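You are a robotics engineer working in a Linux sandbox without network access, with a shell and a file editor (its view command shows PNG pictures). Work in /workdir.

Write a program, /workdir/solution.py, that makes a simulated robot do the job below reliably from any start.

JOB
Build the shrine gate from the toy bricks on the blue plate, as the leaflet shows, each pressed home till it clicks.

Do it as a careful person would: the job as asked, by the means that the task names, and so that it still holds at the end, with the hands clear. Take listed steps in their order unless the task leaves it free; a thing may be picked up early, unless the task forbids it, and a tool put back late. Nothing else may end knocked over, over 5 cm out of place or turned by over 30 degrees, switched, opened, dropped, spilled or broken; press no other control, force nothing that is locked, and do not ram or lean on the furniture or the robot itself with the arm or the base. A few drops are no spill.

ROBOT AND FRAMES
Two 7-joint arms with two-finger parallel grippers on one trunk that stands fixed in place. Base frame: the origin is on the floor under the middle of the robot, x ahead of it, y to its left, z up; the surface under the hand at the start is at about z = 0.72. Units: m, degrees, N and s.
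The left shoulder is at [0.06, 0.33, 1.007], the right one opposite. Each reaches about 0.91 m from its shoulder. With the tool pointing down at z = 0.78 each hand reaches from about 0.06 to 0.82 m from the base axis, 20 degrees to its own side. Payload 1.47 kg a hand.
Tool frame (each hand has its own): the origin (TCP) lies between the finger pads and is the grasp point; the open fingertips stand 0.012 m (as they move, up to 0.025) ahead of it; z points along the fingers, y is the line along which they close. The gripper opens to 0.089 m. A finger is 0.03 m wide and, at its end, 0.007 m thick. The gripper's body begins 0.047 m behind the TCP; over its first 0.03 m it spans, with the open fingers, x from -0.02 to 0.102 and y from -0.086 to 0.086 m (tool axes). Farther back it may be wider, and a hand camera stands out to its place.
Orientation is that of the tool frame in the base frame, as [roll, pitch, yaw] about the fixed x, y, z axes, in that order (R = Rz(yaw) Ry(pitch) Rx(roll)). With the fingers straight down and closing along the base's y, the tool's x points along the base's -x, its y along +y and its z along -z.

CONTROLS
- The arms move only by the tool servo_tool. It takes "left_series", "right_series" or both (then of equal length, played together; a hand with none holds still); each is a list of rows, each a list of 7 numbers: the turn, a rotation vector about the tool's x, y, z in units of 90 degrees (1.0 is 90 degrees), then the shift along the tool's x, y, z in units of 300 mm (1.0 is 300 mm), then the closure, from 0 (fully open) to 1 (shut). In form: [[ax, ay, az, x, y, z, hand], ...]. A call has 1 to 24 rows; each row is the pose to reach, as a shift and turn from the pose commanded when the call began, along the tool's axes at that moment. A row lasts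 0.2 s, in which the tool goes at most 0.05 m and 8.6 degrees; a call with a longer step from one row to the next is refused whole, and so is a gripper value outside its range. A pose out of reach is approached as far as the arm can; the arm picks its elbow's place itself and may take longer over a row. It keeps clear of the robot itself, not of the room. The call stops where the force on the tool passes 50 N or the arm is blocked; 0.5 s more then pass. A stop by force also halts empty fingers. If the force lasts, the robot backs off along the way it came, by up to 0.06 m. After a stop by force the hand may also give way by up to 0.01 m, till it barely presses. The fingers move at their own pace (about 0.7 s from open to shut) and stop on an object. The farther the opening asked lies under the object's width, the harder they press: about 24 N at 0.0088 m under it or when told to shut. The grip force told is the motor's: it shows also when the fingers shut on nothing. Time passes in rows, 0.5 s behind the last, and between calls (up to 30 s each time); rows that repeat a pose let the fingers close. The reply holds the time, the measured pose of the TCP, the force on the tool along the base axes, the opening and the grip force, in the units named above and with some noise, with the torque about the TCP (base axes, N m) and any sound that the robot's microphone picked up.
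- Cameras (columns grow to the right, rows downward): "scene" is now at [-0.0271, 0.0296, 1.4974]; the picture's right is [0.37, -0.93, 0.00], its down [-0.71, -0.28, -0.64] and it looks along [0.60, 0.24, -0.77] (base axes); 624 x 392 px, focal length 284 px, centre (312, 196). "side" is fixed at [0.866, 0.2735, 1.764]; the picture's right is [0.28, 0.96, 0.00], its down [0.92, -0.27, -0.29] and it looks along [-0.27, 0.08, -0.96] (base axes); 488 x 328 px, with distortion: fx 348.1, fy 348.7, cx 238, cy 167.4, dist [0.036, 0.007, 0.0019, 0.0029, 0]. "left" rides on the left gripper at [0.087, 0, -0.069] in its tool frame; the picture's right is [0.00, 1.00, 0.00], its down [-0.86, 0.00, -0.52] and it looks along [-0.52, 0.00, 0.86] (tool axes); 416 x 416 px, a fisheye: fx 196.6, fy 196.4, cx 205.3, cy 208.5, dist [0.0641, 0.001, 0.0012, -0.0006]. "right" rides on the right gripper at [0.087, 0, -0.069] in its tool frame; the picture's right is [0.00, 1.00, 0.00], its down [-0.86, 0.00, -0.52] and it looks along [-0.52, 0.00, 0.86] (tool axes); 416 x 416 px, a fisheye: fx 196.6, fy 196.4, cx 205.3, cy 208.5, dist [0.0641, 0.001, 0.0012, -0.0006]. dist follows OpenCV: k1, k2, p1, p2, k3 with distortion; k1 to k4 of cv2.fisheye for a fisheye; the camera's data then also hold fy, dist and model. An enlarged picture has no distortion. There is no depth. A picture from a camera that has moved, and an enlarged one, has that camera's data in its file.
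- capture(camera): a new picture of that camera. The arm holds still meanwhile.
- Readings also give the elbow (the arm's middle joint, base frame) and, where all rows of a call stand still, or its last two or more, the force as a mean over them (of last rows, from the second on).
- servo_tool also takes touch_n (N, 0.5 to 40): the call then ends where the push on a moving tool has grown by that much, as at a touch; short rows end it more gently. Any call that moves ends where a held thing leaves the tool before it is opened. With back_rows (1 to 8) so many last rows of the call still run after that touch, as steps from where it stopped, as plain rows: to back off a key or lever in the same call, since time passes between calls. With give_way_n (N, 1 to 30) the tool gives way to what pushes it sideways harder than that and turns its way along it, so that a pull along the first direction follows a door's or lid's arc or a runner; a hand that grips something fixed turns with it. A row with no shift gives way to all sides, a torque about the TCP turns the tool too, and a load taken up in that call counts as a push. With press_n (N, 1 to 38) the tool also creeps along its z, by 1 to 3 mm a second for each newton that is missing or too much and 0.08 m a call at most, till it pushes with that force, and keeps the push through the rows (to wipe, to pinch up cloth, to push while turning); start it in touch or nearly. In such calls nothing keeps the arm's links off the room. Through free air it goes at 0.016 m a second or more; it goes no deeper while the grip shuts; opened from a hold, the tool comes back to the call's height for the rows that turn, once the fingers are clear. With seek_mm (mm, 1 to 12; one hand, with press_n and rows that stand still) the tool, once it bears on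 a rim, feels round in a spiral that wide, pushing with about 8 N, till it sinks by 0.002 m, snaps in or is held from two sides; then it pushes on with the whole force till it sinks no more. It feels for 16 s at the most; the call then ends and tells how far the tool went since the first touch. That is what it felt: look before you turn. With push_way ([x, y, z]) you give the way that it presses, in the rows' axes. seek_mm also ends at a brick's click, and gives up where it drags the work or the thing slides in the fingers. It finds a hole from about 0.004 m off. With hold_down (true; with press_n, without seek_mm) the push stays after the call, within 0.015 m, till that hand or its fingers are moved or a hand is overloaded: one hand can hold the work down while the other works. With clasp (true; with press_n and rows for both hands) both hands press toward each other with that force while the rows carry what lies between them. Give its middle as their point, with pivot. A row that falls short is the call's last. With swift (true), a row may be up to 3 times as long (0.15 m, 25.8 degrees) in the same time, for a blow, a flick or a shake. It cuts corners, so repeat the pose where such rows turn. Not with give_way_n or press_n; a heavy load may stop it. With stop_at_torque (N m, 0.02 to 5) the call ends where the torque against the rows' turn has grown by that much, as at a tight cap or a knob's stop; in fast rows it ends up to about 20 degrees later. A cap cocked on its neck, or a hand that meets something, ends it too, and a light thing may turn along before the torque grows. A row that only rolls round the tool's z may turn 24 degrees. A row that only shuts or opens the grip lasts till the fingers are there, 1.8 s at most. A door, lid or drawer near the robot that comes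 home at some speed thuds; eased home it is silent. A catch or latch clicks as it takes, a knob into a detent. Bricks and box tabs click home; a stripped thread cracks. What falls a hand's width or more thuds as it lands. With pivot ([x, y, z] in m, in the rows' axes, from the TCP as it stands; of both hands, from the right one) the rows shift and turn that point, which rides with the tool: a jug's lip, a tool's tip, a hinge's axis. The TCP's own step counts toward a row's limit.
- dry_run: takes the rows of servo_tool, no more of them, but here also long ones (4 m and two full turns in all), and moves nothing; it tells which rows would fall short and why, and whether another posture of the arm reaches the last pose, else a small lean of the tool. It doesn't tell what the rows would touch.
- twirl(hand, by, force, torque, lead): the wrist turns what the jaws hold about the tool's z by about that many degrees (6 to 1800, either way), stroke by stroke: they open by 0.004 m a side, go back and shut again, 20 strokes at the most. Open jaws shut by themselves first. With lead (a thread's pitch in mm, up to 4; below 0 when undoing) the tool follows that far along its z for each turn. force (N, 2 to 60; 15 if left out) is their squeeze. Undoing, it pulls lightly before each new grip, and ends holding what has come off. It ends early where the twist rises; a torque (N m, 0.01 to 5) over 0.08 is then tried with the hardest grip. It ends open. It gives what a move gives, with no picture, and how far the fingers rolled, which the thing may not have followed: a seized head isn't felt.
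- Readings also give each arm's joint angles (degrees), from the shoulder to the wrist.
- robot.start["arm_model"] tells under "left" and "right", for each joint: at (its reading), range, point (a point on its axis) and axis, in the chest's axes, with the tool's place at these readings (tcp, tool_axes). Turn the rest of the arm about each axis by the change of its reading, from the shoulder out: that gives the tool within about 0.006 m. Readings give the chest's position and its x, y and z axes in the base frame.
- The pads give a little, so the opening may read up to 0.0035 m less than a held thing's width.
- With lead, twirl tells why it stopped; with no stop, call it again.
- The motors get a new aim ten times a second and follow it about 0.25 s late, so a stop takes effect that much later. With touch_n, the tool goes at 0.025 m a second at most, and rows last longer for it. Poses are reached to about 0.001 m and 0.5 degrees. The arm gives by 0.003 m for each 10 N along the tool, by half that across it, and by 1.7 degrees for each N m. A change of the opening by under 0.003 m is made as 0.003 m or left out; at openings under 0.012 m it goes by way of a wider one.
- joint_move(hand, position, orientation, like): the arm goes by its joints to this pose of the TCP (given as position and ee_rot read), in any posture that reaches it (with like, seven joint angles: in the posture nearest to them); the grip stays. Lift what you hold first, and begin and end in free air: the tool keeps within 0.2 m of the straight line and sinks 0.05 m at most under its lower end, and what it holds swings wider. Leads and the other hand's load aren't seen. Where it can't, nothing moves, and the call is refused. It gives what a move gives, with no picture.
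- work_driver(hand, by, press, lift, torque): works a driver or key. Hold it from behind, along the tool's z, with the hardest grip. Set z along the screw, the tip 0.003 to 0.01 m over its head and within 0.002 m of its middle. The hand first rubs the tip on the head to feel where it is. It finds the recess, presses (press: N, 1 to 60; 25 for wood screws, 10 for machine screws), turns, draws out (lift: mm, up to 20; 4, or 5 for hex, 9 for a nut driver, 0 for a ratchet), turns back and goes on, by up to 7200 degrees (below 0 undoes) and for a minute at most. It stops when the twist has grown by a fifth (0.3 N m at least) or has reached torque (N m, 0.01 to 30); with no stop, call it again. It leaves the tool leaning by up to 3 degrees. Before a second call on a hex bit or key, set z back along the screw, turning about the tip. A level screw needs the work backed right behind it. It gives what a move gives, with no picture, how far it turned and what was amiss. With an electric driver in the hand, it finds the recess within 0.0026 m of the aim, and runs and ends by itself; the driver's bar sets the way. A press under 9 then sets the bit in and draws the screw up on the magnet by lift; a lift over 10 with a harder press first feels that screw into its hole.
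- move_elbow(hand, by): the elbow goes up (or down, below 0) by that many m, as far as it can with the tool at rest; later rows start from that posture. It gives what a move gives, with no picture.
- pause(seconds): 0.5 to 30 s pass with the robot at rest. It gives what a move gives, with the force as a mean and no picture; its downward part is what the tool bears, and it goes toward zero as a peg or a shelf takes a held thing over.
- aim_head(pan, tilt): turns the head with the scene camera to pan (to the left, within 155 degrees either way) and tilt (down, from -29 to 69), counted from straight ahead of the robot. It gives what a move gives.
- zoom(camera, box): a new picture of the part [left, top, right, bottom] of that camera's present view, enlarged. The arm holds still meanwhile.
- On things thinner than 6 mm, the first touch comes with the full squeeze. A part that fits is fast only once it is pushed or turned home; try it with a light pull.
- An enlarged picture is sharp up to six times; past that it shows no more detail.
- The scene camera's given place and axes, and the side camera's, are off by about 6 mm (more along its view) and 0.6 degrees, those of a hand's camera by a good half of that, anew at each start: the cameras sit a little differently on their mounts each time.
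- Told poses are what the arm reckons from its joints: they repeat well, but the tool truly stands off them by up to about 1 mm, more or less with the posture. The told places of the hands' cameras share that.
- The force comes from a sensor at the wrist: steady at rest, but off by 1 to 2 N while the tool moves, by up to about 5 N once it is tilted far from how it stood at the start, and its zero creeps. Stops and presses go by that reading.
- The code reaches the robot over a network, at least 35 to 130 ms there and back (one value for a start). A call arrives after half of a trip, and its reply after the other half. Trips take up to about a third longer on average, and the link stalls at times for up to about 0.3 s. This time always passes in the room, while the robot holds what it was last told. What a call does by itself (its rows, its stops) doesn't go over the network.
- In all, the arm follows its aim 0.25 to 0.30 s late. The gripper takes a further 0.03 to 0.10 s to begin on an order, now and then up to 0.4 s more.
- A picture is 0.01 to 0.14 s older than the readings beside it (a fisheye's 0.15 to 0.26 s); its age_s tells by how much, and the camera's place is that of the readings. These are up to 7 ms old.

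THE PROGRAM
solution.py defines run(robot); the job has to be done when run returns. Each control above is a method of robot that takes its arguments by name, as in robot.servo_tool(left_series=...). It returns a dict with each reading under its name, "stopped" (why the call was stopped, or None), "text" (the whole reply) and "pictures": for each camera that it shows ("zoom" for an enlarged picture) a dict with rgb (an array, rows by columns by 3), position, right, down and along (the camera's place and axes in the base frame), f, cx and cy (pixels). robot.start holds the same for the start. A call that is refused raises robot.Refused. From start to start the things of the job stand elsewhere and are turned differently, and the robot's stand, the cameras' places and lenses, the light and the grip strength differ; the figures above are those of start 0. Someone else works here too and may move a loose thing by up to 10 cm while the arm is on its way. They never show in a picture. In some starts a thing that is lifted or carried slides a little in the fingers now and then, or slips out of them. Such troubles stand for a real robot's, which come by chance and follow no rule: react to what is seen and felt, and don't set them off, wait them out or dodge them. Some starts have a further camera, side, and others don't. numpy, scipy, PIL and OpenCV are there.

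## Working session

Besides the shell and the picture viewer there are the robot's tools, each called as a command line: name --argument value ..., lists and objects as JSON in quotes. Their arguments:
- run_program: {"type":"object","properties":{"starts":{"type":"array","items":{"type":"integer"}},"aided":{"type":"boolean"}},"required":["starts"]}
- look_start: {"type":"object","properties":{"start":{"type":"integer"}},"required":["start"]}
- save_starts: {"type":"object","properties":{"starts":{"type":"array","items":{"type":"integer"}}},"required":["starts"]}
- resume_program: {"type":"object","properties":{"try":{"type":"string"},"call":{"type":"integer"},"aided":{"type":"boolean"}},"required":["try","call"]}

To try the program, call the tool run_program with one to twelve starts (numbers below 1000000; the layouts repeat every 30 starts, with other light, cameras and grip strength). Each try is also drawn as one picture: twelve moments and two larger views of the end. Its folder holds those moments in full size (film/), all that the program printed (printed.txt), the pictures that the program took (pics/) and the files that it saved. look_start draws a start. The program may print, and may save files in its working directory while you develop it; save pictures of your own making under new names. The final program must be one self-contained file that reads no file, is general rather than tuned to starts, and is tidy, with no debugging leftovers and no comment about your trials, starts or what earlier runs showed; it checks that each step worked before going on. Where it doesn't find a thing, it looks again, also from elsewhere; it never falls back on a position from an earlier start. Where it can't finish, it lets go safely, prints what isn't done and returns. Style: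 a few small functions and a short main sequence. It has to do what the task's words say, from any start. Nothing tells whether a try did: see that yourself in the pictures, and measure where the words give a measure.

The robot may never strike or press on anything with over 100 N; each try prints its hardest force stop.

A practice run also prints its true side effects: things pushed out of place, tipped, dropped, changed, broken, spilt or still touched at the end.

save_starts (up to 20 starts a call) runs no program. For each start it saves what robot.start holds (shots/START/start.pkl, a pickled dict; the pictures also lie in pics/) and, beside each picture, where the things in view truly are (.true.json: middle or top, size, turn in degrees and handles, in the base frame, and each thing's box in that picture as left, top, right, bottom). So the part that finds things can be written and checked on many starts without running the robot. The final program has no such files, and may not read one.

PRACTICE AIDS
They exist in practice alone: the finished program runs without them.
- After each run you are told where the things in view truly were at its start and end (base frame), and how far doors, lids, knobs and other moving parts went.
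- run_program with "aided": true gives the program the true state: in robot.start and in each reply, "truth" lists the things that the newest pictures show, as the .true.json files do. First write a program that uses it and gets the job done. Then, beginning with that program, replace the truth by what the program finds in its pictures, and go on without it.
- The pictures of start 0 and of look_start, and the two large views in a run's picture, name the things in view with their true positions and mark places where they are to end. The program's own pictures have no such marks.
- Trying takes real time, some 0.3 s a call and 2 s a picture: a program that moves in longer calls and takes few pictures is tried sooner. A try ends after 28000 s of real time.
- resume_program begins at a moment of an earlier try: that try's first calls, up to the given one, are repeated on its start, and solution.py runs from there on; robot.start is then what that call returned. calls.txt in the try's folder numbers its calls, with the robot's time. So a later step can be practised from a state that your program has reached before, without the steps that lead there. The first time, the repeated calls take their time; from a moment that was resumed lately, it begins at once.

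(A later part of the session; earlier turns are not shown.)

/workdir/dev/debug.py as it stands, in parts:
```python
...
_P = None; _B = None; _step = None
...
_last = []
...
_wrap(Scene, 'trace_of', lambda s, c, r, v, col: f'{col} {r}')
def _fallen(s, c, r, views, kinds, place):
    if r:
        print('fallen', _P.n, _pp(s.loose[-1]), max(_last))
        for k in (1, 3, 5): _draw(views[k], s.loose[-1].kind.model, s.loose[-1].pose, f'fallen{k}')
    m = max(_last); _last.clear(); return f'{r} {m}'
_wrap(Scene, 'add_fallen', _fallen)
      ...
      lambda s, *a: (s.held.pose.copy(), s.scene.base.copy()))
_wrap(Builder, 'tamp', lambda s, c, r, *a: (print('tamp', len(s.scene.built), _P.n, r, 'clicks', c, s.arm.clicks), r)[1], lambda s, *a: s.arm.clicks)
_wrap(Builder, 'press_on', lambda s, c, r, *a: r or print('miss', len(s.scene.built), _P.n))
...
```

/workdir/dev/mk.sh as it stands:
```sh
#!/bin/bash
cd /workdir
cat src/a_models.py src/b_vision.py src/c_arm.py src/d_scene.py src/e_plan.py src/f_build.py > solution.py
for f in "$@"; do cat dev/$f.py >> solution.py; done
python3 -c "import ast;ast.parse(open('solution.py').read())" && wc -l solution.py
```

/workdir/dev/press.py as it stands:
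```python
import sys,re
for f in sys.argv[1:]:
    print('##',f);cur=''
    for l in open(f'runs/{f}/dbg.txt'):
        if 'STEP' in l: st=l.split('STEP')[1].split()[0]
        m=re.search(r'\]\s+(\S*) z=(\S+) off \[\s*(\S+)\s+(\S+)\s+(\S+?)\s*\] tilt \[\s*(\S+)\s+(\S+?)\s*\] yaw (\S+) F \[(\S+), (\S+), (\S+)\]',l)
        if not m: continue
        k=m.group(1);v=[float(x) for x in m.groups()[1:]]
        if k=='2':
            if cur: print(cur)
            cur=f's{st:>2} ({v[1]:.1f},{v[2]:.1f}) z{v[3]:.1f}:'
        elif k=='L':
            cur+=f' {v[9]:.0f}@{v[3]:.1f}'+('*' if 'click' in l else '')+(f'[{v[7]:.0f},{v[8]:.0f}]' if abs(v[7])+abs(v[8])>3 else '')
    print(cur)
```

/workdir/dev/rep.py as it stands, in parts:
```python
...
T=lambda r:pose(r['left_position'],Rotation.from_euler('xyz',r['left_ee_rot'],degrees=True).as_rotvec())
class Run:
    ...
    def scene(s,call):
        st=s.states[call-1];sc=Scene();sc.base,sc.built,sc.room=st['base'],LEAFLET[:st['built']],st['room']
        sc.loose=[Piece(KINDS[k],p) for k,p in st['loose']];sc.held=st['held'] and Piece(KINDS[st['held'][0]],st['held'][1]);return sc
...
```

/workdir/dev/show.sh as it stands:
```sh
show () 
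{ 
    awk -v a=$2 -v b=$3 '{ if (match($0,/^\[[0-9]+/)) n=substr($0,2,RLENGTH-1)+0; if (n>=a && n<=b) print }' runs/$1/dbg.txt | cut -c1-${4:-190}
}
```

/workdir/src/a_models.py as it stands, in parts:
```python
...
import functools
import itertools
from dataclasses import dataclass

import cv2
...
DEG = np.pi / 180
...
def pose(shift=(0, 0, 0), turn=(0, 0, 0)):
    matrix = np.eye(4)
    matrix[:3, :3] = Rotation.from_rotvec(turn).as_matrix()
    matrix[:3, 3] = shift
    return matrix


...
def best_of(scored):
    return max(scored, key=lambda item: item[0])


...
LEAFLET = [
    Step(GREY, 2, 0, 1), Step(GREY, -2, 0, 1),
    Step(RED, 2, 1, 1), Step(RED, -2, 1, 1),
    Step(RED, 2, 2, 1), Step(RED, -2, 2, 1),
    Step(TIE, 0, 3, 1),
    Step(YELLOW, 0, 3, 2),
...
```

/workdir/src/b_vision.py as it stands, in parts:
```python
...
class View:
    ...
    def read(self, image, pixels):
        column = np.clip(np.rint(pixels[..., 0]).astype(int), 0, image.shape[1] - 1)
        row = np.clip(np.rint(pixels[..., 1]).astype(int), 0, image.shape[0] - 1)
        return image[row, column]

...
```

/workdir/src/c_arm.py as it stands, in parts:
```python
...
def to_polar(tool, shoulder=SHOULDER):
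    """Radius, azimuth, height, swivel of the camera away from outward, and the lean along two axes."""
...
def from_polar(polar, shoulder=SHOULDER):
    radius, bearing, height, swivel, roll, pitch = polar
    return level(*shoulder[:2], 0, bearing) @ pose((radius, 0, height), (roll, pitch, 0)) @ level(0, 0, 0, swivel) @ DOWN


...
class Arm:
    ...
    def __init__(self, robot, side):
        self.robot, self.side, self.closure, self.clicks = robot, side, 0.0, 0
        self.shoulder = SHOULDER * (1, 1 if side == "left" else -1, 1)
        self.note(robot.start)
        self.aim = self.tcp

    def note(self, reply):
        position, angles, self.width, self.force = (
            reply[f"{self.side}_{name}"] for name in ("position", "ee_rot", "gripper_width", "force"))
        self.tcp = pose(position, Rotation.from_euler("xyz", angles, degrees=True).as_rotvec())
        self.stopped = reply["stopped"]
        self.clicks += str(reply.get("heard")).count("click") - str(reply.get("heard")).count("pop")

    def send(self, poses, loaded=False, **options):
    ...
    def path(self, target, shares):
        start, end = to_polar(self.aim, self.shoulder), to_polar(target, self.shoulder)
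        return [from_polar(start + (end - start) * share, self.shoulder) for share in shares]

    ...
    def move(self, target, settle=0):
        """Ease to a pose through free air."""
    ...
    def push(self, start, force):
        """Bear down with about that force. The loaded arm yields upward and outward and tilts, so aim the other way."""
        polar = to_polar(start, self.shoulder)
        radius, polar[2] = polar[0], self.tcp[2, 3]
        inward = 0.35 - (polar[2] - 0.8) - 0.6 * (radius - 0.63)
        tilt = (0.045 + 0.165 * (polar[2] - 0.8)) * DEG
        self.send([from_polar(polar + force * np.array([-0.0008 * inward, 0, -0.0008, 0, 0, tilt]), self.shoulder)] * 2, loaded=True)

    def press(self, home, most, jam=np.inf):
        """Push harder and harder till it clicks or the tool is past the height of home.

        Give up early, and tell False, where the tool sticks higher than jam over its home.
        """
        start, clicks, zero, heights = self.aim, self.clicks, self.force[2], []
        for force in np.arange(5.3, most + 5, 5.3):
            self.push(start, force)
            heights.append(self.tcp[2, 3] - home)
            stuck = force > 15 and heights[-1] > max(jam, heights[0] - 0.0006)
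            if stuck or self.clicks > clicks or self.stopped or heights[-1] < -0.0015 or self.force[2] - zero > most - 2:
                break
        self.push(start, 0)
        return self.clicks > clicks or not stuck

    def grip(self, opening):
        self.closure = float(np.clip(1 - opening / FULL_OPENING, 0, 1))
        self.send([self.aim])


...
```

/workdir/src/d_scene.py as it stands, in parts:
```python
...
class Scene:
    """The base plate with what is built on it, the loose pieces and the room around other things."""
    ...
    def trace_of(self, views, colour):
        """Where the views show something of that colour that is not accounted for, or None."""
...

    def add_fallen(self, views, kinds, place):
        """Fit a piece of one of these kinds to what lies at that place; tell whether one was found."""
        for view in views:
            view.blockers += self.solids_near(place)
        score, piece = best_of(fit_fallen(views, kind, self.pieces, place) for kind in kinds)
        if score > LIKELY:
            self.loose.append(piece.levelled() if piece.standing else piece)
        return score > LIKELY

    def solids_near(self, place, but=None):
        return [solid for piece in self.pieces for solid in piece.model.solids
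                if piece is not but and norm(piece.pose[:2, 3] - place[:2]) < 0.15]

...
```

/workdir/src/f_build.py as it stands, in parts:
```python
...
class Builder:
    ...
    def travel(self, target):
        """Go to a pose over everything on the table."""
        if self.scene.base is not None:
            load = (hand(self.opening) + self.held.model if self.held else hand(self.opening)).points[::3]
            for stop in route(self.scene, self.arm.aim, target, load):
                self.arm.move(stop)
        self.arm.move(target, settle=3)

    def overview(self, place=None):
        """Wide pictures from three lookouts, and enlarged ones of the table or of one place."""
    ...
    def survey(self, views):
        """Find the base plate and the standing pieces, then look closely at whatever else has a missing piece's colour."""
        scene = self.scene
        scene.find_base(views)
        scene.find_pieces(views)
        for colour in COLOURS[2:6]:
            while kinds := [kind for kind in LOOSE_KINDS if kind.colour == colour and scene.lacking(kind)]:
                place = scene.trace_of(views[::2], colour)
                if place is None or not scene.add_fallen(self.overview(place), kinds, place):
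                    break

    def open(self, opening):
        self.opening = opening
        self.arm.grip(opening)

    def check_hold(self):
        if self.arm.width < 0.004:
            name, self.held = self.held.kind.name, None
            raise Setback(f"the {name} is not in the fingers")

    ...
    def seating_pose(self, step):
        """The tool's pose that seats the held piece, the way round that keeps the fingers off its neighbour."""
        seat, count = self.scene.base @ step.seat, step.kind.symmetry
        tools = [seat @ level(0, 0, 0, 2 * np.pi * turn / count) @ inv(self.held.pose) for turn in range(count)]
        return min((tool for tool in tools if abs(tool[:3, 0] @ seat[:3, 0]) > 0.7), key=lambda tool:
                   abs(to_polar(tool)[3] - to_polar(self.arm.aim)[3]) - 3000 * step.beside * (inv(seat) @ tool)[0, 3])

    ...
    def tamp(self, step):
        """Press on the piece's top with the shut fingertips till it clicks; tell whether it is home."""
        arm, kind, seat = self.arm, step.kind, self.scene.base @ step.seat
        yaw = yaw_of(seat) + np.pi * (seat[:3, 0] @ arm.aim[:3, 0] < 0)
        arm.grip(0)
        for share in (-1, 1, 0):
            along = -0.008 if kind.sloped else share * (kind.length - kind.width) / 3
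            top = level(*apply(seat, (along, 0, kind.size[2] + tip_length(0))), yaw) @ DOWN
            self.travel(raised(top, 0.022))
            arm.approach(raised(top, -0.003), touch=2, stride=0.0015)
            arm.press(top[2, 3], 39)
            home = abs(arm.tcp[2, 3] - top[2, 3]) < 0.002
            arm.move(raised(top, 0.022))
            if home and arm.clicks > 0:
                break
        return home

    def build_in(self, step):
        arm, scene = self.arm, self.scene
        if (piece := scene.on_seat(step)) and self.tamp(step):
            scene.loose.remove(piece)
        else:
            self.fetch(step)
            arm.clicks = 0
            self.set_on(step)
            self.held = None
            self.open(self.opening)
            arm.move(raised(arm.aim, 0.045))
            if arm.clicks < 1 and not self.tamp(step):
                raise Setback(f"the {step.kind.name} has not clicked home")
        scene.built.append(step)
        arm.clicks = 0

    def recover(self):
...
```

```bash
cd /workdir && python3 - <<'EOF'
p='src/c_arm.py';s=open(p).read()
s=s.replace("self.robot, self.side, self.closure, self.clicks = robot, side, 0.0, 0","self.robot, self.side, self.closure, self.clicked = robot, side, 0.0, False")
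s=s.replace('''        self.clicks += str(reply.get("heard")).count("click") - str(reply.get("heard")).count("pop")
''','''        for sound in re.findall("click|pop", str(reply.get("heard"))):
            self.clicked = sound == "click"
''')
old=s[s.index("        start, clicks, zero, heights"):s.index("    def grip(self")]
s=s.replace(old,'''        start, zero, first = self.aim, self.force[2], self.tcp[2, 3] - home
        for force in np.arange(5.3, most + 5, 5.3):
            self.push(start, force)
            height = self.tcp[2, 3] - home
            self.clicked &= height < max(0.0015, first - 0.0015)
            stuck = force > 15 and height > max(jam, first - 0.0008)
            if stuck or self.clicked or self.stopped or height < -0.0015 or self.force[2] - zero > most - 2:
                break
        self.push(start, 0)
        return not stuck

''')
open(p,'w').write(s)
p='src/a_models.py';s=open(p).read()
s=s.replace("import itertools\n","import itertools\nimport re\n")
open(p,'w').write(s)
p='src/f_build.py';s=open(p).read()
s=s.replace("for share in (-1, 1, 0):","for share in (0, -1, 1, -1, 1, 0):")
s=s.replace("if home and arm.clicks > 0:","if home and arm.clicked:")
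s=s.replace("            arm.clicks = 0\n            self.set_on","            arm.clicked = False\n            self.set_on")
s=s.replace("if arm.clicks < 1 and not self.tamp(step):","if not arm.clicked and not self.tamp(step):")
s=s.replace("        scene.built.append(step)\n        arm.clicks = 0\n","        scene.built.append(step)\n        arm.clicked = False\n")
old=s[s.index("                place = scene.trace_of(views[::2], colour)"):s.index("    def open(self")]
s=s.replace(old,'''                place = scene.trace_of(views[::2], colour)
                if place is None or not scene.add_fallen(self.overview(place), kinds):
                    break

''')
open(p,'w').write(s)
p='src/d_scene.py';s=open(p).read()
old=s[s.index("    def add_fallen"):s.index("        score, piece = best_of(fit_fallen")]
s=s.replace(old,'''    def add_fallen(self, views, kinds):
        """Fit a piece of one of these kinds to what the views show of their colour; tell whether one was found."""
        if (place := self.trace_of(views, kinds[0].colour)) is None:
            return False
        for view in views:
            view.blockers += self.solids_near(place)
''')
open(p,'w').write(s)
p='dev/debug.py';s=open(p).read()
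s=s.replace("s.arm.clicks","s.arm.clicked").replace("def _fallen(s, c, r, views, kinds, place):","def _fallen(s, c, r, views, kinds):").replace("m = max(_last); _last.clear()","m = max(_last, default=0); _last.clear()")
open(p,'w').write(s)
EOF
grep -n "clicks" src/*.py
cat > dev/x_drop.py <<'EOF'

_rng = None; _dropped = set(); _plan = None
_pick0 = Builder.pick
def _pick1(s, grasp):
    global _rng, _plan
    _pick0(s, grasp)
    if _rng is None:
        _rng = np.random.default_rng(int(s.scene.base[0, 3] * 1e5) + _SEED); _plan = {int(_rng.choice(c)) for c in _GROUPS}
    k = len(s.scene.built)
    if k in _plan and k not in _dropped and s.held.kind is LEAFLET[k].kind:
        _dropped.add(k)
        if _rng.random() < _OVER:
            off = _rng.uniform(-1, 1, 2) * (0.03, 0.03)
            t = pose((*off, _rng.uniform(0.04, 0.07))) @ s.seating_pose(LEAFLET[k]); s.travel(t); how = f'over the gate {off * 1e3}'
            s.arm.grip(0.06); s.arm.send([s.arm.aim] * 4); s.arm.grip(0)
        else:
            p = to_polar(s.arm.aim); p[0] = np.clip(p[0], 0.5, 0.62); p[1] = np.sign(p[1]) * max(abs(p[1]), 20 * DEG); p[2] = 0.88; p[3] = 0
            s.travel(from_polar(p)); q = p.copy(); q[5] = -_rng.uniform(45, 65) * DEG; q[2] = _rng.uniform(0.84, 0.9); how = 'tilted'
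            s.arm.move(from_polar(q)); s.arm.grip(0.06); s.arm.send([s.arm.aim] * 4); s.arm.grip(0); s.arm.move(from_polar(p))
        print('DROP', k, _P.n, how)
        s.check_hold()
Builder.pick = _pick1
_SEED, _OVER, _GROUPS = 0, 0.6, ((2, 3, 4, 5), (6, 10), (7, 8, 9), (11, 12, 13))
_fal0 = Scene.add_fallen
def _fal1(s, views, kinds):
    r = _fal0(s, views, kinds)
    for t in _P.truth or []:
        if t.get('tilt') and 'leaflet' not in t['name'] and 'mallet' not in t['name']: print('   truly', t['name'][:22], t['centre'], t['tilt'])
    return r
Scene.add_fallen = _fal1
EOF
dev/mk.sh debug x_drop
```

```text
src/c_arm.py:98:        """Push harder and harder till it clicks or the tool is past the height of home.
src/f_build.py:198:        """Press on the piece's top with the shut fingertips till it clicks; tell whether it is home."""
1369 solution.py
```

run_program --starts '[2,3,8,9]' --aided true

```text
start 2: the program ran to its end; ended at 1114 s after 498 calls; force stops 0; side effects: none; picture: runs/023_start2/film.png
truly, at the start (base frame, m): blue base plate middle [0.673, 0.311, 0.725], turned 65.0 degrees; grey two-by-two brick middle [0.61, 0.583, 0.732], turned -115.0 degrees; grey two-by-two brick middle [0.487, 0.035, 0.732], turned -97.0 degrees; red two-by-two brick middle [0.616, 0.452, 0.732], turned -67.0 degrees; red two-by-two brick middle [0.676, 0.619, 0.732], turned -74.0 degrees; red two-by-two brick middle [0.571, 0.393, 0.732], turned -116.0 degrees; red two-by-two brick middle [0.545, 0.155, 0.732], turned -112.0 degrees; red two-by-eight building plate middle [0.423, 0.177, 0.725], turned -50.0 degrees; yellow two-by-two brick middle [0.552, 0.469, 0.732], turned -114.0 degrees; red two-by-two brick middle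 [0.743, 0.439, 0.732], turned -99.0 degrees; red two-by-two brick middle [0.67, 0.478, 0.732], turned 95.0 degrees; red two-by-eight brick middle [0.803, 0.072, 0.732], turned 77.0 degrees; black two-by-four brick middle [0.548, 0.264, 0.732], turned -115.0 degrees; black two-by-three sloped brick middle [0.617, 0.101, 0.732], turned -52.0 degrees; black two-by-three sloped brick middle [0.759, 0.525, 0.732], turned 118.0 degrees; leaflet middle [0.346, 0.572, 0.853], turned 76.0 degrees
truly, at the end (base frame, m): blue base plate middle [0.669, 0.309, 0.725], turned 65.0 degrees; grey two-by-two brick middle [0.682, 0.338, 0.738], turned -115.0 degrees; grey two-by-two brick middle [0.656, 0.28, 0.738], turned -25.0 degrees; red two-by-two brick middle [0.682, 0.338, 0.776], turned -25.0 degrees; red two-by-two brick middle [0.656, 0.28, 0.802], turned 155.0 degrees; red two-by-two brick middle [0.682, 0.338, 0.757], turned 155.0 degrees; red two-by-two brick middle [0.682, 0.338, 0.802], turned -25.0 degrees; red two-by-eight building plate middle [0.669, 0.309, 0.789], turned -115.0 degrees; yellow two-by-two brick middle [0.669, 0.309, 0.802], turned 65.0 degrees; red two-by-two brick middle [0.656, 0.28, 0.757], turned -25.0 degrees; red two-by-two brick middle [0.656, 0.28, 0.777], turned 155.0 degrees; red two-by-eight brick middle [0.612, 0.321, 0.732], turned 72.0 degrees; black two-by-four brick middle [0.544, 0.266, 0.732], turned -110.0 degrees; black two-by-three sloped brick middle [0.617, 0.101, 0.732], turned -52.0 degrees; black two-by-three sloped brick middle [0.759, 0.525, 0.732], turned 118.0 degrees; leaflet middle [0.353, 0.574, 0.853], turned 75.0 degrees
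DROP 5 149 over the gate [-27.78 -11.69]
Setback: the red 2x2 brick is not in the fingers.
  recover at 149 step 5
fallen 168 red2x2brick(0.591,0.225,z0.736,up[-1. -0. -0.]) 70
   truly red two-by-two brick [0.583, 0.218, 0.736] 90
DROP 7 252 over the gate [-20.19  22.07]
Setback: the yellow 2x2 brick is not in the fingers.
  recover at 252 step 7
fallen 272 yellow2x2brick(0.419,0.328,z0.737,up[-1. -0.  0.]) 74
   truly yellow two-by-two bric [0.407, 0.328, 0.736] 90
DROP 10 381 over the gate [-10.22 -15.93]
Setback: the red 2x8 brick is not in the fingers.
  recover at 381 step 10
Setback: the red 2x8 brick is not where it was seen.
  recover at 395 step 10
fallen 414 red2x8brick(0.612,0.320,z0.744,up[ 0.  0. -1.]) 69
   truly red two-by-eight brick [0.612, 0.321, 0.732] 180
Setback: the left arm did not get where it should.
  recover at 417 step 10
fallen 437 red2x8brick(0.612,0.320,z0.744,up[ 0. -0. -1.]) 69
   truly red two-by-eight brick [0.612, 0.321, 0.732] 180
Setback: the left arm did not get where it should.
  recover at 440 step 10
Setback: the red 2x8 brick is not where it was seen.
  recover at 456 step 10
fallen 476 red2x8brick(0.612,0.320,z0.744,up[ 0. -0. -1.]) 73
   truly red two-by-eight brick [0.612, 0.321, 0.732] 180
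Setback: the left arm did not get where it should.
  recover at 479 step 10
Setback: the red 2x8 brick is not where it was seen.
Not done (gave up after 7 tries). Still to be built in: red 2x8 brick, black 2x4 brick, black 2x3 slope, black

start 3: the program ran to its end; ended at 1072 s after 562 calls; force stops 1, the hardest at 50 N; side effects: none; picture: runs/023_start3/film.png
truly, at the start (base frame, m): blue base plate middle [0.67, 0.342, 0.725], turned 68.0 degrees; grey two-by-two brick middle [0.711, 0.61, 0.732], turned -94.0 degrees; grey two-by-two brick middle [0.604, 0.012, 0.732], turned -65.0 degrees; red two-by-two brick middle [0.551, 0.436, 0.732], turned -91.0 degrees; red two-by-two brick middle [0.602, 0.558, 0.732], turned -102.0 degrees; red two-by-two brick middle [0.577, 0.315, 0.732], turned -97.0 degrees; red two-by-two brick middle [0.636, 0.139, 0.732], turned -76.0 degrees; red two-by-eight building plate middle [0.541, 0.086, 0.725], turned -85.0 degrees; yellow two-by-two brick middle [0.549, 0.528, 0.732], turned -94.0 degrees; red two-by-two brick middle [0.777, 0.465, 0.732], turned -81.0 degrees; red two-by-two brick middle [0.66, 0.557, 0.732], turned 93.0 degrees; red two-by-eight brick middle [0.762, 0.099, 0.732], turned 128.0 degrees; black two-by-four brick middle [0.488, 0.316, 0.732], turned -86.0 degrees; black two-by-three sloped brick middle [0.486, 0.23, 0.732], turned -99.0 degrees; black two-by-three sloped brick middle [0.755, 0.552, 0.732], turned 82.0 degrees; leaflet middle [0.372, 0.59, 0.853], turned 100.0 degrees
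truly, at the end (base frame, m): blue base plate middle [0.668, 0.341, 0.725], turned 68.0 degrees; grey two-by-two brick middle [0.656, 0.311, 0.738], turned -22.0 degrees; grey two-by-two brick middle [0.68, 0.371, 0.738], turned -112.0 degrees; red two-by-two brick middle [0.68, 0.371, 0.777], turned -22.0 degrees; red two-by-two brick middle [0.68, 0.371, 0.802], turned -22.0 degrees; red two-by-two brick middle [0.68, 0.371, 0.757], turned -22.0 degrees; red two-by-two brick middle [0.656, 0.311, 0.757], turned -22.0 degrees; red two-by-eight building plate middle [0.668, 0.341, 0.789], turned -112.0 degrees; yellow two-by-two brick middle [0.668, 0.341, 0.802], turned -22.0 degrees; red two-by-two brick middle [0.656, 0.311, 0.802], turned 158.0 degrees; red two-by-two brick middle [0.656, 0.311, 0.776], turned 158.0 degrees; red two-by-eight brick middle [0.668, 0.341, 0.821], turned 68.0 degrees; black two-by-four brick middle [0.867, 0.256, 0.732], turned -110.0 degrees; black two-by-three sloped brick middle [0.486, 0.23, 0.732], turned -99.0 degrees; black two-by-three sloped brick middle [0.755, 0.552, 0.732], turned 82.0 degrees; leaflet middle [0.37, 0.589, 0.853], turned 100.0 degrees
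Setback: the grey 2x2 brick is not in the fingers.
  recover at 29 step 0
Setback: the left arm did not get where it should.
  recover at 72 step 1
Setback: the left arm did not get where it should.
  recover at 181 step 5
Setback: the left arm did not get where it should.
  recover at 258 step 7
Setback: the left arm did not get where it should.
  recover at 346 step 9
DROP 10 393 over the gate [ 18.81 -13.19]
Setback: the red 2x8 brick is not in the fingers.
  recover at 393 step 10
fallen 413 red2x8brick(0.761,0.299,z0.736,up[ 0.  1. -0.]) 76
   truly red two-by-eight brick [0.75, 0.303, 0.736] 90
miss 10 464
tamp 10 489 True clicks False True
DROP 11 505 over the gate [19.49 -5.77]
Setback: the black 2x4 brick is not in the fingers.
  recover at 505 step 11
Setback: no black 2x4 brick is in sight that can be gripped.
  recover at 516 step 11
Setback: no black 2x4 brick is in sight that can be gripped.
  recover at 525 step 11
Setback: no black 2x4 brick is in sight that can be gripped.
  recover at 534 step 11
Setback: no black 2x4 brick is in sight that can be gripped.
  recover at 543 step 11
Setback: no black 2x4 brick is in sight that can be gripped.
  recover at 552 step 11
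Setback: no black 2x4 brick is in sight that can be gripped.
Not done (gave up after 7 tries). Still to be built in: black 2x4 brick, black 2x3 slope, black 2x3 slope.

start 8: the program ran to its end; ended at 1222 s after 552 calls; force stops 0; side effects: none; picture: runs/023_start8/film.png
truly, at the start (base frame, m): blue base plate middle [0.659, 0.292, 0.725], turned 64.0 degrees; grey two-by-two brick middle [0.564, 0.565, 0.732], turned -76.0 degrees; grey two-by-two brick middle [0.619, 0.082, 0.732], turned -80.0 degrees; red two-by-two brick middle [0.583, 0.416, 0.732], turned -87.0 degrees; red two-by-two brick middle [0.757, 0.619, 0.732], turned -54.0 degrees; red two-by-two brick middle [0.551, 0.358, 0.732], turned -103.0 degrees; red two-by-two brick middle [0.637, 0.135, 0.732], turned -84.0 degrees; red two-by-eight building plate middle [0.544, 0.047, 0.725], turned -83.0 degrees; yellow two-by-two brick middle [0.543, 0.495, 0.732], turned -78.0 degrees; red two-by-two brick middle [0.772, 0.379, 0.732], turned -103.0 degrees; red two-by-two brick middle [0.661, 0.479, 0.732], turned 103.0 degrees; red two-by-eight brick middle [0.708, 0.063, 0.732], turned 68.0 degrees; black two-by-four brick middle [0.554, 0.291, 0.732], turned -93.0 degrees; black two-by-three sloped brick middle [0.494, 0.22, 0.732], turned -103.0 degrees; black two-by-three sloped brick middle [0.689, 0.598, 0.732], turned 67.0 degrees; leaflet middle [0.353, 0.52, 0.853], turned 102.0 degrees
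truly, at the end (base frame, m): blue base plate middle [0.658, 0.291, 0.725], turned 64.0 degrees; grey two-by-two brick middle [0.644, 0.262, 0.738], turned -26.0 degrees; grey two-by-two brick middle [0.672, 0.32, 0.738], turned -116.0 degrees; red two-by-two brick middle [0.672, 0.32, 0.757], turned -26.0 degrees; red two-by-two brick middle [0.644, 0.262, 0.802], turned 154.0 degrees; red two-by-two brick middle [0.644, 0.262, 0.776], turned -116.0 degrees; red two-by-two brick middle [0.644, 0.262, 0.757], turned -26.0 degrees; red two-by-eight building plate middle [0.658, 0.291, 0.789], turned -116.0 degrees; yellow two-by-two brick middle [0.658, 0.291, 0.802], turned -26.0 degrees; red two-by-two brick middle [0.672, 0.32, 0.802], turned -26.0 degrees; red two-by-two brick middle [0.672, 0.32, 0.777], turned 154.0 degrees; red two-by-eight brick middle [0.725, 0.253, 0.732], turned 79.0 degrees; black two-by-four brick middle [0.554, 0.291, 0.732], turned -93.0 degrees; black two-by-three sloped brick middle [0.494, 0.22, 0.732], turned -103.0 degrees; black two-by-three sloped brick middle [0.689, 0.598, 0.732], turned 67.0 degrees; toy mallet middle [0.25, -0.264, 0.859], turned 90.0 degrees
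miss 0 43
DROP 3 108 over the gate [-27.55 -25.22]
Setback: the red 2x2 brick is not in the fingers.
  recover at 108 step 3
fallen 127 red2x2brick(0.618,0.237,z0.750,up[-0.01 -0.01 -1.  ]) 70
   truly red two-by-two brick [0.618, 0.237, 0.742] 1
fallen 158 red2x2brick(0.464,0.121,z0.737,up[ 1.    0.01 -0.01]) 71
   truly red two-by-two brick [0.473, 0.128, 0.736] 90
DROP 9 352 tilted
Setback: the red 2x2 brick is not in the fingers.
  recover at 352 step 9
fallen 371 red2x2brick(0.691,0.661,z0.736,up[ 1.   -0.01  0.01]) 70
   truly red two-by-two brick [0.7, 0.668, 0.736] 90
DROP 10 432 over the gate [ -6.27 -18.84]
Setback: the red 2x8 brick is not in the fingers.
  recover at 432 step 10
Setback: the red 2x8 brick is not where it was seen.
  recover at 447 step 10
fallen 468 red2x8brick(0.717,0.253,z0.733,up[-0.03 -0.95  0.31]) 53
   truly red two-by-eight brick [0.725, 0.253, 0.732] 180
Setback: the red 2x8 brick is not where it was seen.
  recover at 471 step 10
Setback: the red 2x8 brick is not where it was seen.
  recover at 486 step 10
fallen 507 red2x8brick(0.717,0.254,z0.732,up[ 0.02 -0.95  0.33]) 53
   truly red two-by-eight brick [0.725, 0.253, 0.732] 180
Setback: the red 2x8 brick is not where it was seen.
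  recover at 510 step 10
Setback: the red 2x8 brick is not where it was seen.
  recover at 525 step 10
fallen 546 red2x8brick(0.717,0.254,z0.732,up[ 0.02 -0.95  0.31]) 57
   truly red two-by-eight brick [0.725, 0.253, 0.732] 180
Setback: the red 2x8 brick is not where it was seen.
Not done (gave up after 7 tries). Still to be built in: red 2x8 brick, black 2x4 brick, black 2x3 slope, black

start 9: the program ran to its end; ended at 1174 s after 578 calls; force stops 0; side effects: none; picture: runs/023_start9/film.png
truly, at the start (base frame, m): blue base plate middle [0.649, 0.311, 0.725], turned 84.0 degrees; grey two-by-two brick middle [0.618, 0.448, 0.732], turned -96.0 degrees; grey two-by-two brick middle [0.642, -0.016, 0.732], turned -106.0 degrees; red two-by-two brick middle [0.536, 0.421, 0.732], turned -58.0 degrees; red two-by-two brick middle [0.711, 0.676, 0.732], turned -100.0 degrees; red two-by-two brick middle [0.57, 0.35, 0.732], turned -97.0 degrees; red two-by-two brick middle [0.507, 0.189, 0.732], turned -124.0 degrees; red two-by-eight building plate middle [0.532, 0.042, 0.725], turned -105.0 degrees; yellow two-by-two brick middle [0.535, 0.5, 0.732], turned -69.0 degrees; red two-by-two brick middle [0.796, 0.405, 0.732], turned -58.0 degrees; red two-by-two brick middle [0.595, 0.518, 0.732], turned 96.0 degrees; red two-by-eight brick middle [0.676, 0.087, 0.732], turned 88.0 degrees; black two-by-four brick middle [0.532, 0.263, 0.732], turned -91.0 degrees; black two-by-three sloped brick middle [0.622, 0.153, 0.732], turned -99.0 degrees; black two-by-three sloped brick middle [0.76, 0.569, 0.732], turned 62.0 degrees; leaflet middle [0.338, 0.466, 0.853], turned 79.0 degrees
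truly, at the end (base frame, m): blue base plate middle [0.634, 0.31, 0.725], turned 90.0 degrees; grey two-by-two brick middle [0.634, 0.342, 0.738], turned -180.0 degrees; grey two-by-two brick middle [0.635, 0.278, 0.738], turned 0.0 degrees; red two-by-two brick middle [0.635, 0.278, 0.757], turned 90.0 degrees; red two-by-two brick middle [0.711, 0.676, 0.732], turned -100.0 degrees; red two-by-two brick middle [0.634, 0.342, 0.757], turned -180.0 degrees; red two-by-two brick middle [0.635, 0.278, 0.777], turned 90.0 degrees; red two-by-eight building plate middle [0.634, 0.31, 0.789], turned -90.0 degrees; yellow two-by-two brick middle [0.634, 0.31, 0.802], turned 0.0 degrees; red two-by-two brick middle [0.515, 0.323, 0.732], turned -62.0 degrees; red two-by-two brick middle [0.634, 0.342, 0.776], turned 0.0 degrees; red two-by-eight brick middle [0.676, 0.087, 0.732], turned 88.0 degrees; black two-by-four brick middle [0.532, 0.263, 0.732], turned -91.0 degrees; black two-by-three sloped brick middle [0.622, 0.153, 0.732], turned -99.0 degrees; black two-by-three sloped brick middle [0.76, 0.569, 0.732], turned 62.0 degrees; toy mallet middle [0.25, -0.264, 0.859], turned 90.0 degrees
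tamp 3 178 False clicks False False
Setback: the red 2x2 brick has not clicked home.
  recover at 178 step 3
fallen 198 red2x2brick(0.645,0.282,z0.750,up[ 0.01 -0.01  1.  ]) 78
   truly red two-by-two brick [0.646, 0.282, 0.761] 1
fallen 230 black2x4brick(0.532,0.264,-91) 67
DROP 5 288 over the gate [-26.92 -10.64]
Setback: the red 2x2 brick is not in the fingers.
  recover at 288 step 5
DROP 6 337 over the gate [12.79  1.17]
Setback: the red 2x8 plate is not in the fingers.
  recover at 337 step 6
fallen 356 red2x8plate(0.714,0.315,z0.730,up[ 0.  0. -1.]) 78
   truly red two-by-eight build [0.715, 0.315, 0.725] 180
Setback: the red 2x8 plate is not in the fingers.
  recover at 364 step 6
fallen 385 red2x8plate(0.583,0.567,z0.727,up[ 0.01  0.23 -0.97]) 63
   truly red two-by-eight build [0.584, 0.567, 0.725] 180
tamp 7 473 True clicks False True
DROP 8 488 over the gate [-23.25  -5.85]
Setback: the red 2x2 brick is not in the fingers.
  recover at 488 step 8
Setback: the red 2x2 brick is not where it was seen.
  recover at 502 step 8
Setback: the red 2x2 brick is not where it was seen.
  recover at 517 step 8
Setback: the red 2x2 brick is not where it was seen.
  recover at 531 step 8
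Setback: the red 2x2 brick is not where it was seen.
  recover at 546 step 8
Setback: the red 2x2 brick is not where it was seen.
  recover at 560 step 8
Setback: the red 2x2 brick is not where it was seen.
Not done (gave up after 7 tries). Still to be built in: red 2x2 brick, red 2x2 brick, red 2x8 brick, black 2x4
```

```bash
cd /workdir; . dev/show.sh; python3 dev/press.py 023_start9 023_start8 023_start3 023_start2; show 023_start9 100 135 | grep -v " L z" ; grep -B2 "did not get" runs/023_start3/dbg.txt | cut -c1-170; show 023_start3 514 517 700
```

```text
## 023_start9
s 0 (-0.5,-0.1) z3.6: 5@3.4 10@2.7 14@0.3* 1@0.3
s 1 (0.5,0.6) z2.8: 5@2.5 10@2.1 14@-0.5* 1@-0.5
s 2 (0.2,-0.0) z3.0: 5@2.7 8@0.8 15@-0.4* 1@-0.2
s 3 (0.1,0.5) z3.6: 5@3.6 10@3.5 17@3.5 22@3.4 27@3.3 33@3.3[-3,-1] 1@3.5
s 3 (-0.5,0.2) z3.2: 5@3.1 11@2.7 12@0.2* -0@0.6
s 4 (-0.1,-0.5) z2.8: 5@2.7 10@2.1 12@-0.6* 1@-0.5
s 5 (-0.1,-0.4) z3.7: 6@3.4 11@2.9 13@0.4* 2@0.6
s 6 (0.3,-0.3) z3.2: 6@3.1 11@2.9 16@2.5 19@-0.1* 1@-0.0
s 7 (0.1,0.1) z3.3: 6@3.2 11@3.2 18@3.1[-4,0] 23@3.1 28@3.0 34@2.8[-4,0] 1@3.0
## 023_start8
s 0 (-0.3,0.0) z4.2: 5@4.2 11@4.1 16@3.8 1@3.9
s 0 (-0.2,-0.4) z3.1: 5@2.8 10@2.7 12@-0.1* 0@-0.1
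s 1 (-0.2,0.1) z3.1: 5@3.0 10@2.5 12@-0.2* 0@-0.1
s 2 (0.1,-0.4) z3.6: 5@3.5 10@3.1 11@0.5 20@0.1* 1@0.2
s 3 (-0.1,0.2) z3.2: 5@3.0 10@2.5 11@-0.2* 0@-0.1
s 4 (0.1,-0.4) z3.0: 5@2.9 9@2.5 12@-0.3* 0@-0.2
s 5 (-0.1,0.3) z3.7: 5@3.3 9@2.7 12@0.1* 0@0.1
s 6 (-0.1,-0.5) z3.8: 4@3.6 10@3.4 16@3.1 17@-0.0* 1@0.3
s 7 (-0.2,-0.1) z3.4: 5@3.2 10@2.9 11@-0.1* 1@-0.1
s 8 (0.2,-0.5) z4.5: 4@3.2 11@3.0 12@0.2* 1@0.3
s 9 (0.2,-0.1) z3.4: 4@3.3 10@2.9 11@0.0* 0@0.1
## 023_start3
s 0 (-0.1,-0.1) z3.2: 5@3.0 10@2.7 11@-0.1* 1@0.1
s 1 (-0.4,0.5) z4.1: 5@3.2 11@2.5 12@-0.4* 0@-0.3
s 2 (-0.4,-0.3) z3.4: 5@3.3 10@3.0 10@-0.0* 1@0.1
s 3 (0.6,0.1) z3.1: 6@2.8 10@2.3 11@-0.3* 0@-0.3
s 4 (0.2,0.4) z3.4: 4@3.2 9@2.9 11@-0.1* 1@-0.1
s 5 (0.0,-0.0) z3.1: 5@3.0 10@2.6 11@0.0*[3,0] 0@0.0
s 6 (0.1,-0.5) z4.1: 5@3.8 10@3.7 16@3.6 20@2.7 17@-3.7*[4,1] 1@-3.5
s 7 (-0.1,-0.4) z3.6: 5@3.4 10@3.0 12@-0.1* 1@-0.0
s 8 (0.1,0.2) z3.7: 6@3.5 10@3.2 12@0.4* 1@0.5
s 9 (-0.2,0.4) z4.5: 5@3.6 10@2.8 12@-0.1* 0@-0.1
s10 (0.4,-0.3) z4.8: 4@4.4 10@4.6 14@4.4 -1@4.9
s10 (0.1,-0.0) z3.5: 6@3.4 10@3.4 15@3.3 19@2.3 23@0.2 30@-0.0 0@0.1
## 023_start2
s 0 (0.4,-0.2) z3.0: 4@2.8 9@2.5 11@-0.1* 0@0.0
s 1 (0.2,0.1) z2.8: 6@2.5 10@2.2 11@-0.5* 0@-0.5
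s 2 (0.3,-0.0) z2.6: 5@2.4 9@1.9 12@-0.5* 0@-0.5
s 3 (0.1,0.7) z3.7: 5@3.6 10@3.1 11@0.4* 0@0.5
s 4 (-0.1,-0.4) z3.8: 5@3.6 10@3.3 11@0.2* 1@0.3
s 5 (-0.1,0.4) z3.3: 5@3.1 9@2.4 13@-0.2* 0@-0.1
s 6 (-0.6,-0.3) z3.3: 5@3.1 10@2.8 16@2.7 22@2.3 22@-0.8* 1@-0.4
s 7 (0.1,-0.1) z3.3: 5@3.0 9@2.7 12@0.0* 0@0.0
s 8 (0.2,-0.0) z3.5: 4@3.3 9@2.8 12@0.2* 1@0.5
s 9 (-0.3,0.3) z3.8: 3@2.8 10@2.5 11@0.1* -1@0.5
[100 184s] sight held [-0.35  0.32 -0.    0.    0.12 -0.02] base [-0.09 -0.38  0.    0.    0.    0.06] [80, 'P82', 89, 'P90'] cpu 2.0
[102 189s]     2 z=0.7808 off [0.06 0.53 3.58] tilt [-0.14 -0.1 ] yaw 0.2 F [0.0, -0.6, 0.3] w 0.0315  the force on the tool 
[109 196s] press_on True [] cpu 0.0
[110 198s]      z=0.7806  F [-0.2, -0.5, 0.4] w 0.0424  
[112 200s]      z=0.8254  F [-0.1, -0.6, 0.1] w 0.0  
[114 205s]     2 z=0.7970  F [0.1, -0.5, 0.6] w 0.0  the force on the tool 
[125 220s]     2 z=0.7969  F [0.1, -0.6, 0.8] w 0.0  the force on the tool 
[71 157s] pick w 0.0316 [87, 'P87'] cpu 0.4
[72 159s]      z=0.7860  F [-0.1, 0.2, 0.3] w 0.0  the held thing left t 
[72 159s] put_down FAILED the left arm did not get where it should []
Setback: the left arm did not get where it should.
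--
[179 332s] pick w 0.0316 [87, 'P87'] cpu 0.3
[181 336s]      z=0.8552  F [-0.5, 1.3, 1.9] w 0.0316  the arm was blocked;  
Setback: the left arm did not get where it should.
--
[255 465s] pick w 0.0316 [89, 'P90'] cpu 0.4
[258 471s]      z=0.9122  F [1.0, 6.8, 9.8] w 0.0316  the arm was blocked ( 
Setback: the left arm did not get where it should.
--
[345 612s] pick w 0.0316 [86, 'P86'] cpu 0.4
[346 614s]      z=0.8646  F [-0.1, 0.5, 0.3] w 0.0  the held thing left t thud
Setback: the left arm did not get where it should.
[516 936s] find_base [669.42 340.88 720.  ] 68.0 [70] cpu 6.6
[516 936s] find_pieces black2x3slope(0.756,0.552,82) black2x3slope(0.487,0.230,-99) black2x4brick(0.868,0.256,70) [71, 49, 80, 69, 62, 46] cpu 4.7
[516 936s] ==== STEP 11 black 2x4 brick
Setback: no black 2x4 brick is in sight that can be gripped.
  recover at 516 step 11
```

```bash
cd /workdir && . dev/show.sh; show 023_start3 170 182 200;  show 023_start3 246 259 200; python3 - <<'EOF'
import sys;sys.path.insert(0,'dev')
from rep import *
R=Run('023_start3')
for c in (179,180,181,255,256,257,258):
    n,k,r=R.log[c-1]; print(c,n,len(k.get('left_series',[])),to_polar(T(r))*[1e3,1/DEG,1e3,1/DEG,1/DEG,1/DEG],r['left_joint angles'],r['left_elbow'],r['stopped'])
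print([t for t in R.start['truth'] if 'leaf' in t['name']])
EOF
python3 -c "
import cv2,numpy as np
ims=[cv2.imread('runs/023_start9/'+f) for f in ['ov_100_b.jpg','ov_100_h.jpg','ov_198_fallen3.jpg']]+[cv2.imread('runs/023_start8/ov_468_fallen3.jpg')]
ims=[cv2.resize(i,(800,800)) for i in ims]
cv2.imwrite('dev/m1.png',np.vstack([np.hstack(ims[:2]),np.hstack(ims[2:])]))"
```

```text
[170 318s]      z=0.7954  F [0.1, 0.5, 0.1] w 0.0417  
[171 319s] ==== STEP 5 red 2x2 brick
[171 319s] PICK red2x2brick(0.660,0.558,93) polar [642.2   20.77 750.67 -17.42   0.     0.  ] open 0.042
[172 320s]      z=0.8407  F [-0.1, 0.6, -0.2] w 0.0417  
[177 329s]     4 z=0.7503  F [0.0, 0.5, 0.3] w 0.0417  
[178 330s]      z=0.7506  F [-0.2, 0.5, 0.3] w 0.0316  
[179 332s] pick w 0.0316 [87, 'P87'] cpu 0.3
[181 336s]      z=0.8552  F [-0.5, 1.3, 1.9] w 0.0316  the arm was blocked;  
Setback: the left arm did not get where it should.
  recover at 181 step 5
[246 449s] ==== STEP 7 yellow 2x2 brick
[246 449s] PICK yellow2x2brick(0.550,0.528,86) polar [528.41  22.04 750.67 -25.88   0.     0.  ] open 0.042
[247 450s]      z=0.8501  F [0.0, 0.8, 0.3] w 0.0417  
[253 462s]     4 z=0.7511  F [0.2, 0.8, 0.3] w 0.0417  
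[254 463s]      z=0.7511  F [0.1, 0.8, 0.4] w 0.0316  
[255 465s] pick w 0.0316 [89, 'P90'] cpu 0.4
[258 471s]      z=0.9122  F [1.0, 6.8, 9.8] w 0.0316  the arm was blocked ( 
Setback: the left arm did not get where it should.
  recover at 258 step 7
179 servo_tool 3 [641.81  20.69 801.4  -17.89   0.     0.  ] [-19.6, 43.9, -1.4, 81.2, 1.1, 54.9, -18.5] [0.2871, 0.4122, 1.182] None
180 servo_tool 8 [620.03  20.67 879.8    0.13   0.1   -0.1 ] [-16.7, 33.6, -5.1, 85.0, 3.1, 61.4, -1.7] [0.2559, 0.3939, 1.222] None
181 servo_tool 13 [619.    20.79 855.2   -0.05   0.32 -50.9 ] [-24.0, 27.7, 4.7, 130.9, 5.0, -29.5, -5.6] [0.2279, 0.4, 1.242] stopped in row 11 (left hand): the arm was blocked; the commanded pose is now the measured one
255 servo_tool 3 [528.14  21.99 800.6  -26.29   0.04   0.09] [-18.5, 24.1, -3.7, 114.5, 2.3, 41.5, -27.8] [0.218, 0.3859, 1.2531] None
256 servo_tool 6 [588.32  22.02 840.5   -0.02  -0.1    0.1 ] [-15.1, 30.6, -8.2, 96.9, 5.3, 53.0, -3.4] [0.2449, 0.388, 1.2329] None
257 servo_tool 7 [527.8   21.96 879.9   -0.06  -0.1    0.1 ] [-13.6, 16.6, -9.1, 111.0, 3.4, 52.8, -2.4] [0.1881, 0.369, 1.273] None
258 servo_tool 13 [539.54  22.49 912.2   -0.33   0.18 -47.4 ] [-26.4, 6.0, 4.8, 147.1, 3.4, -20.5, -3.3] [0.1361, 0.3628, 1.293] stopped in row 10 (left hand): the arm was blocked (forearm on something outside); the commanded pose is now the measured one
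[{'name': 'leaflet', 'centre': [0.372, 0.59, 0.853], 'size': [0.42, 0.193, 0.265], 'yaw': 100.0, 'tilt': 0, 'foot_top_z': [0.72, 0.985]}]
```

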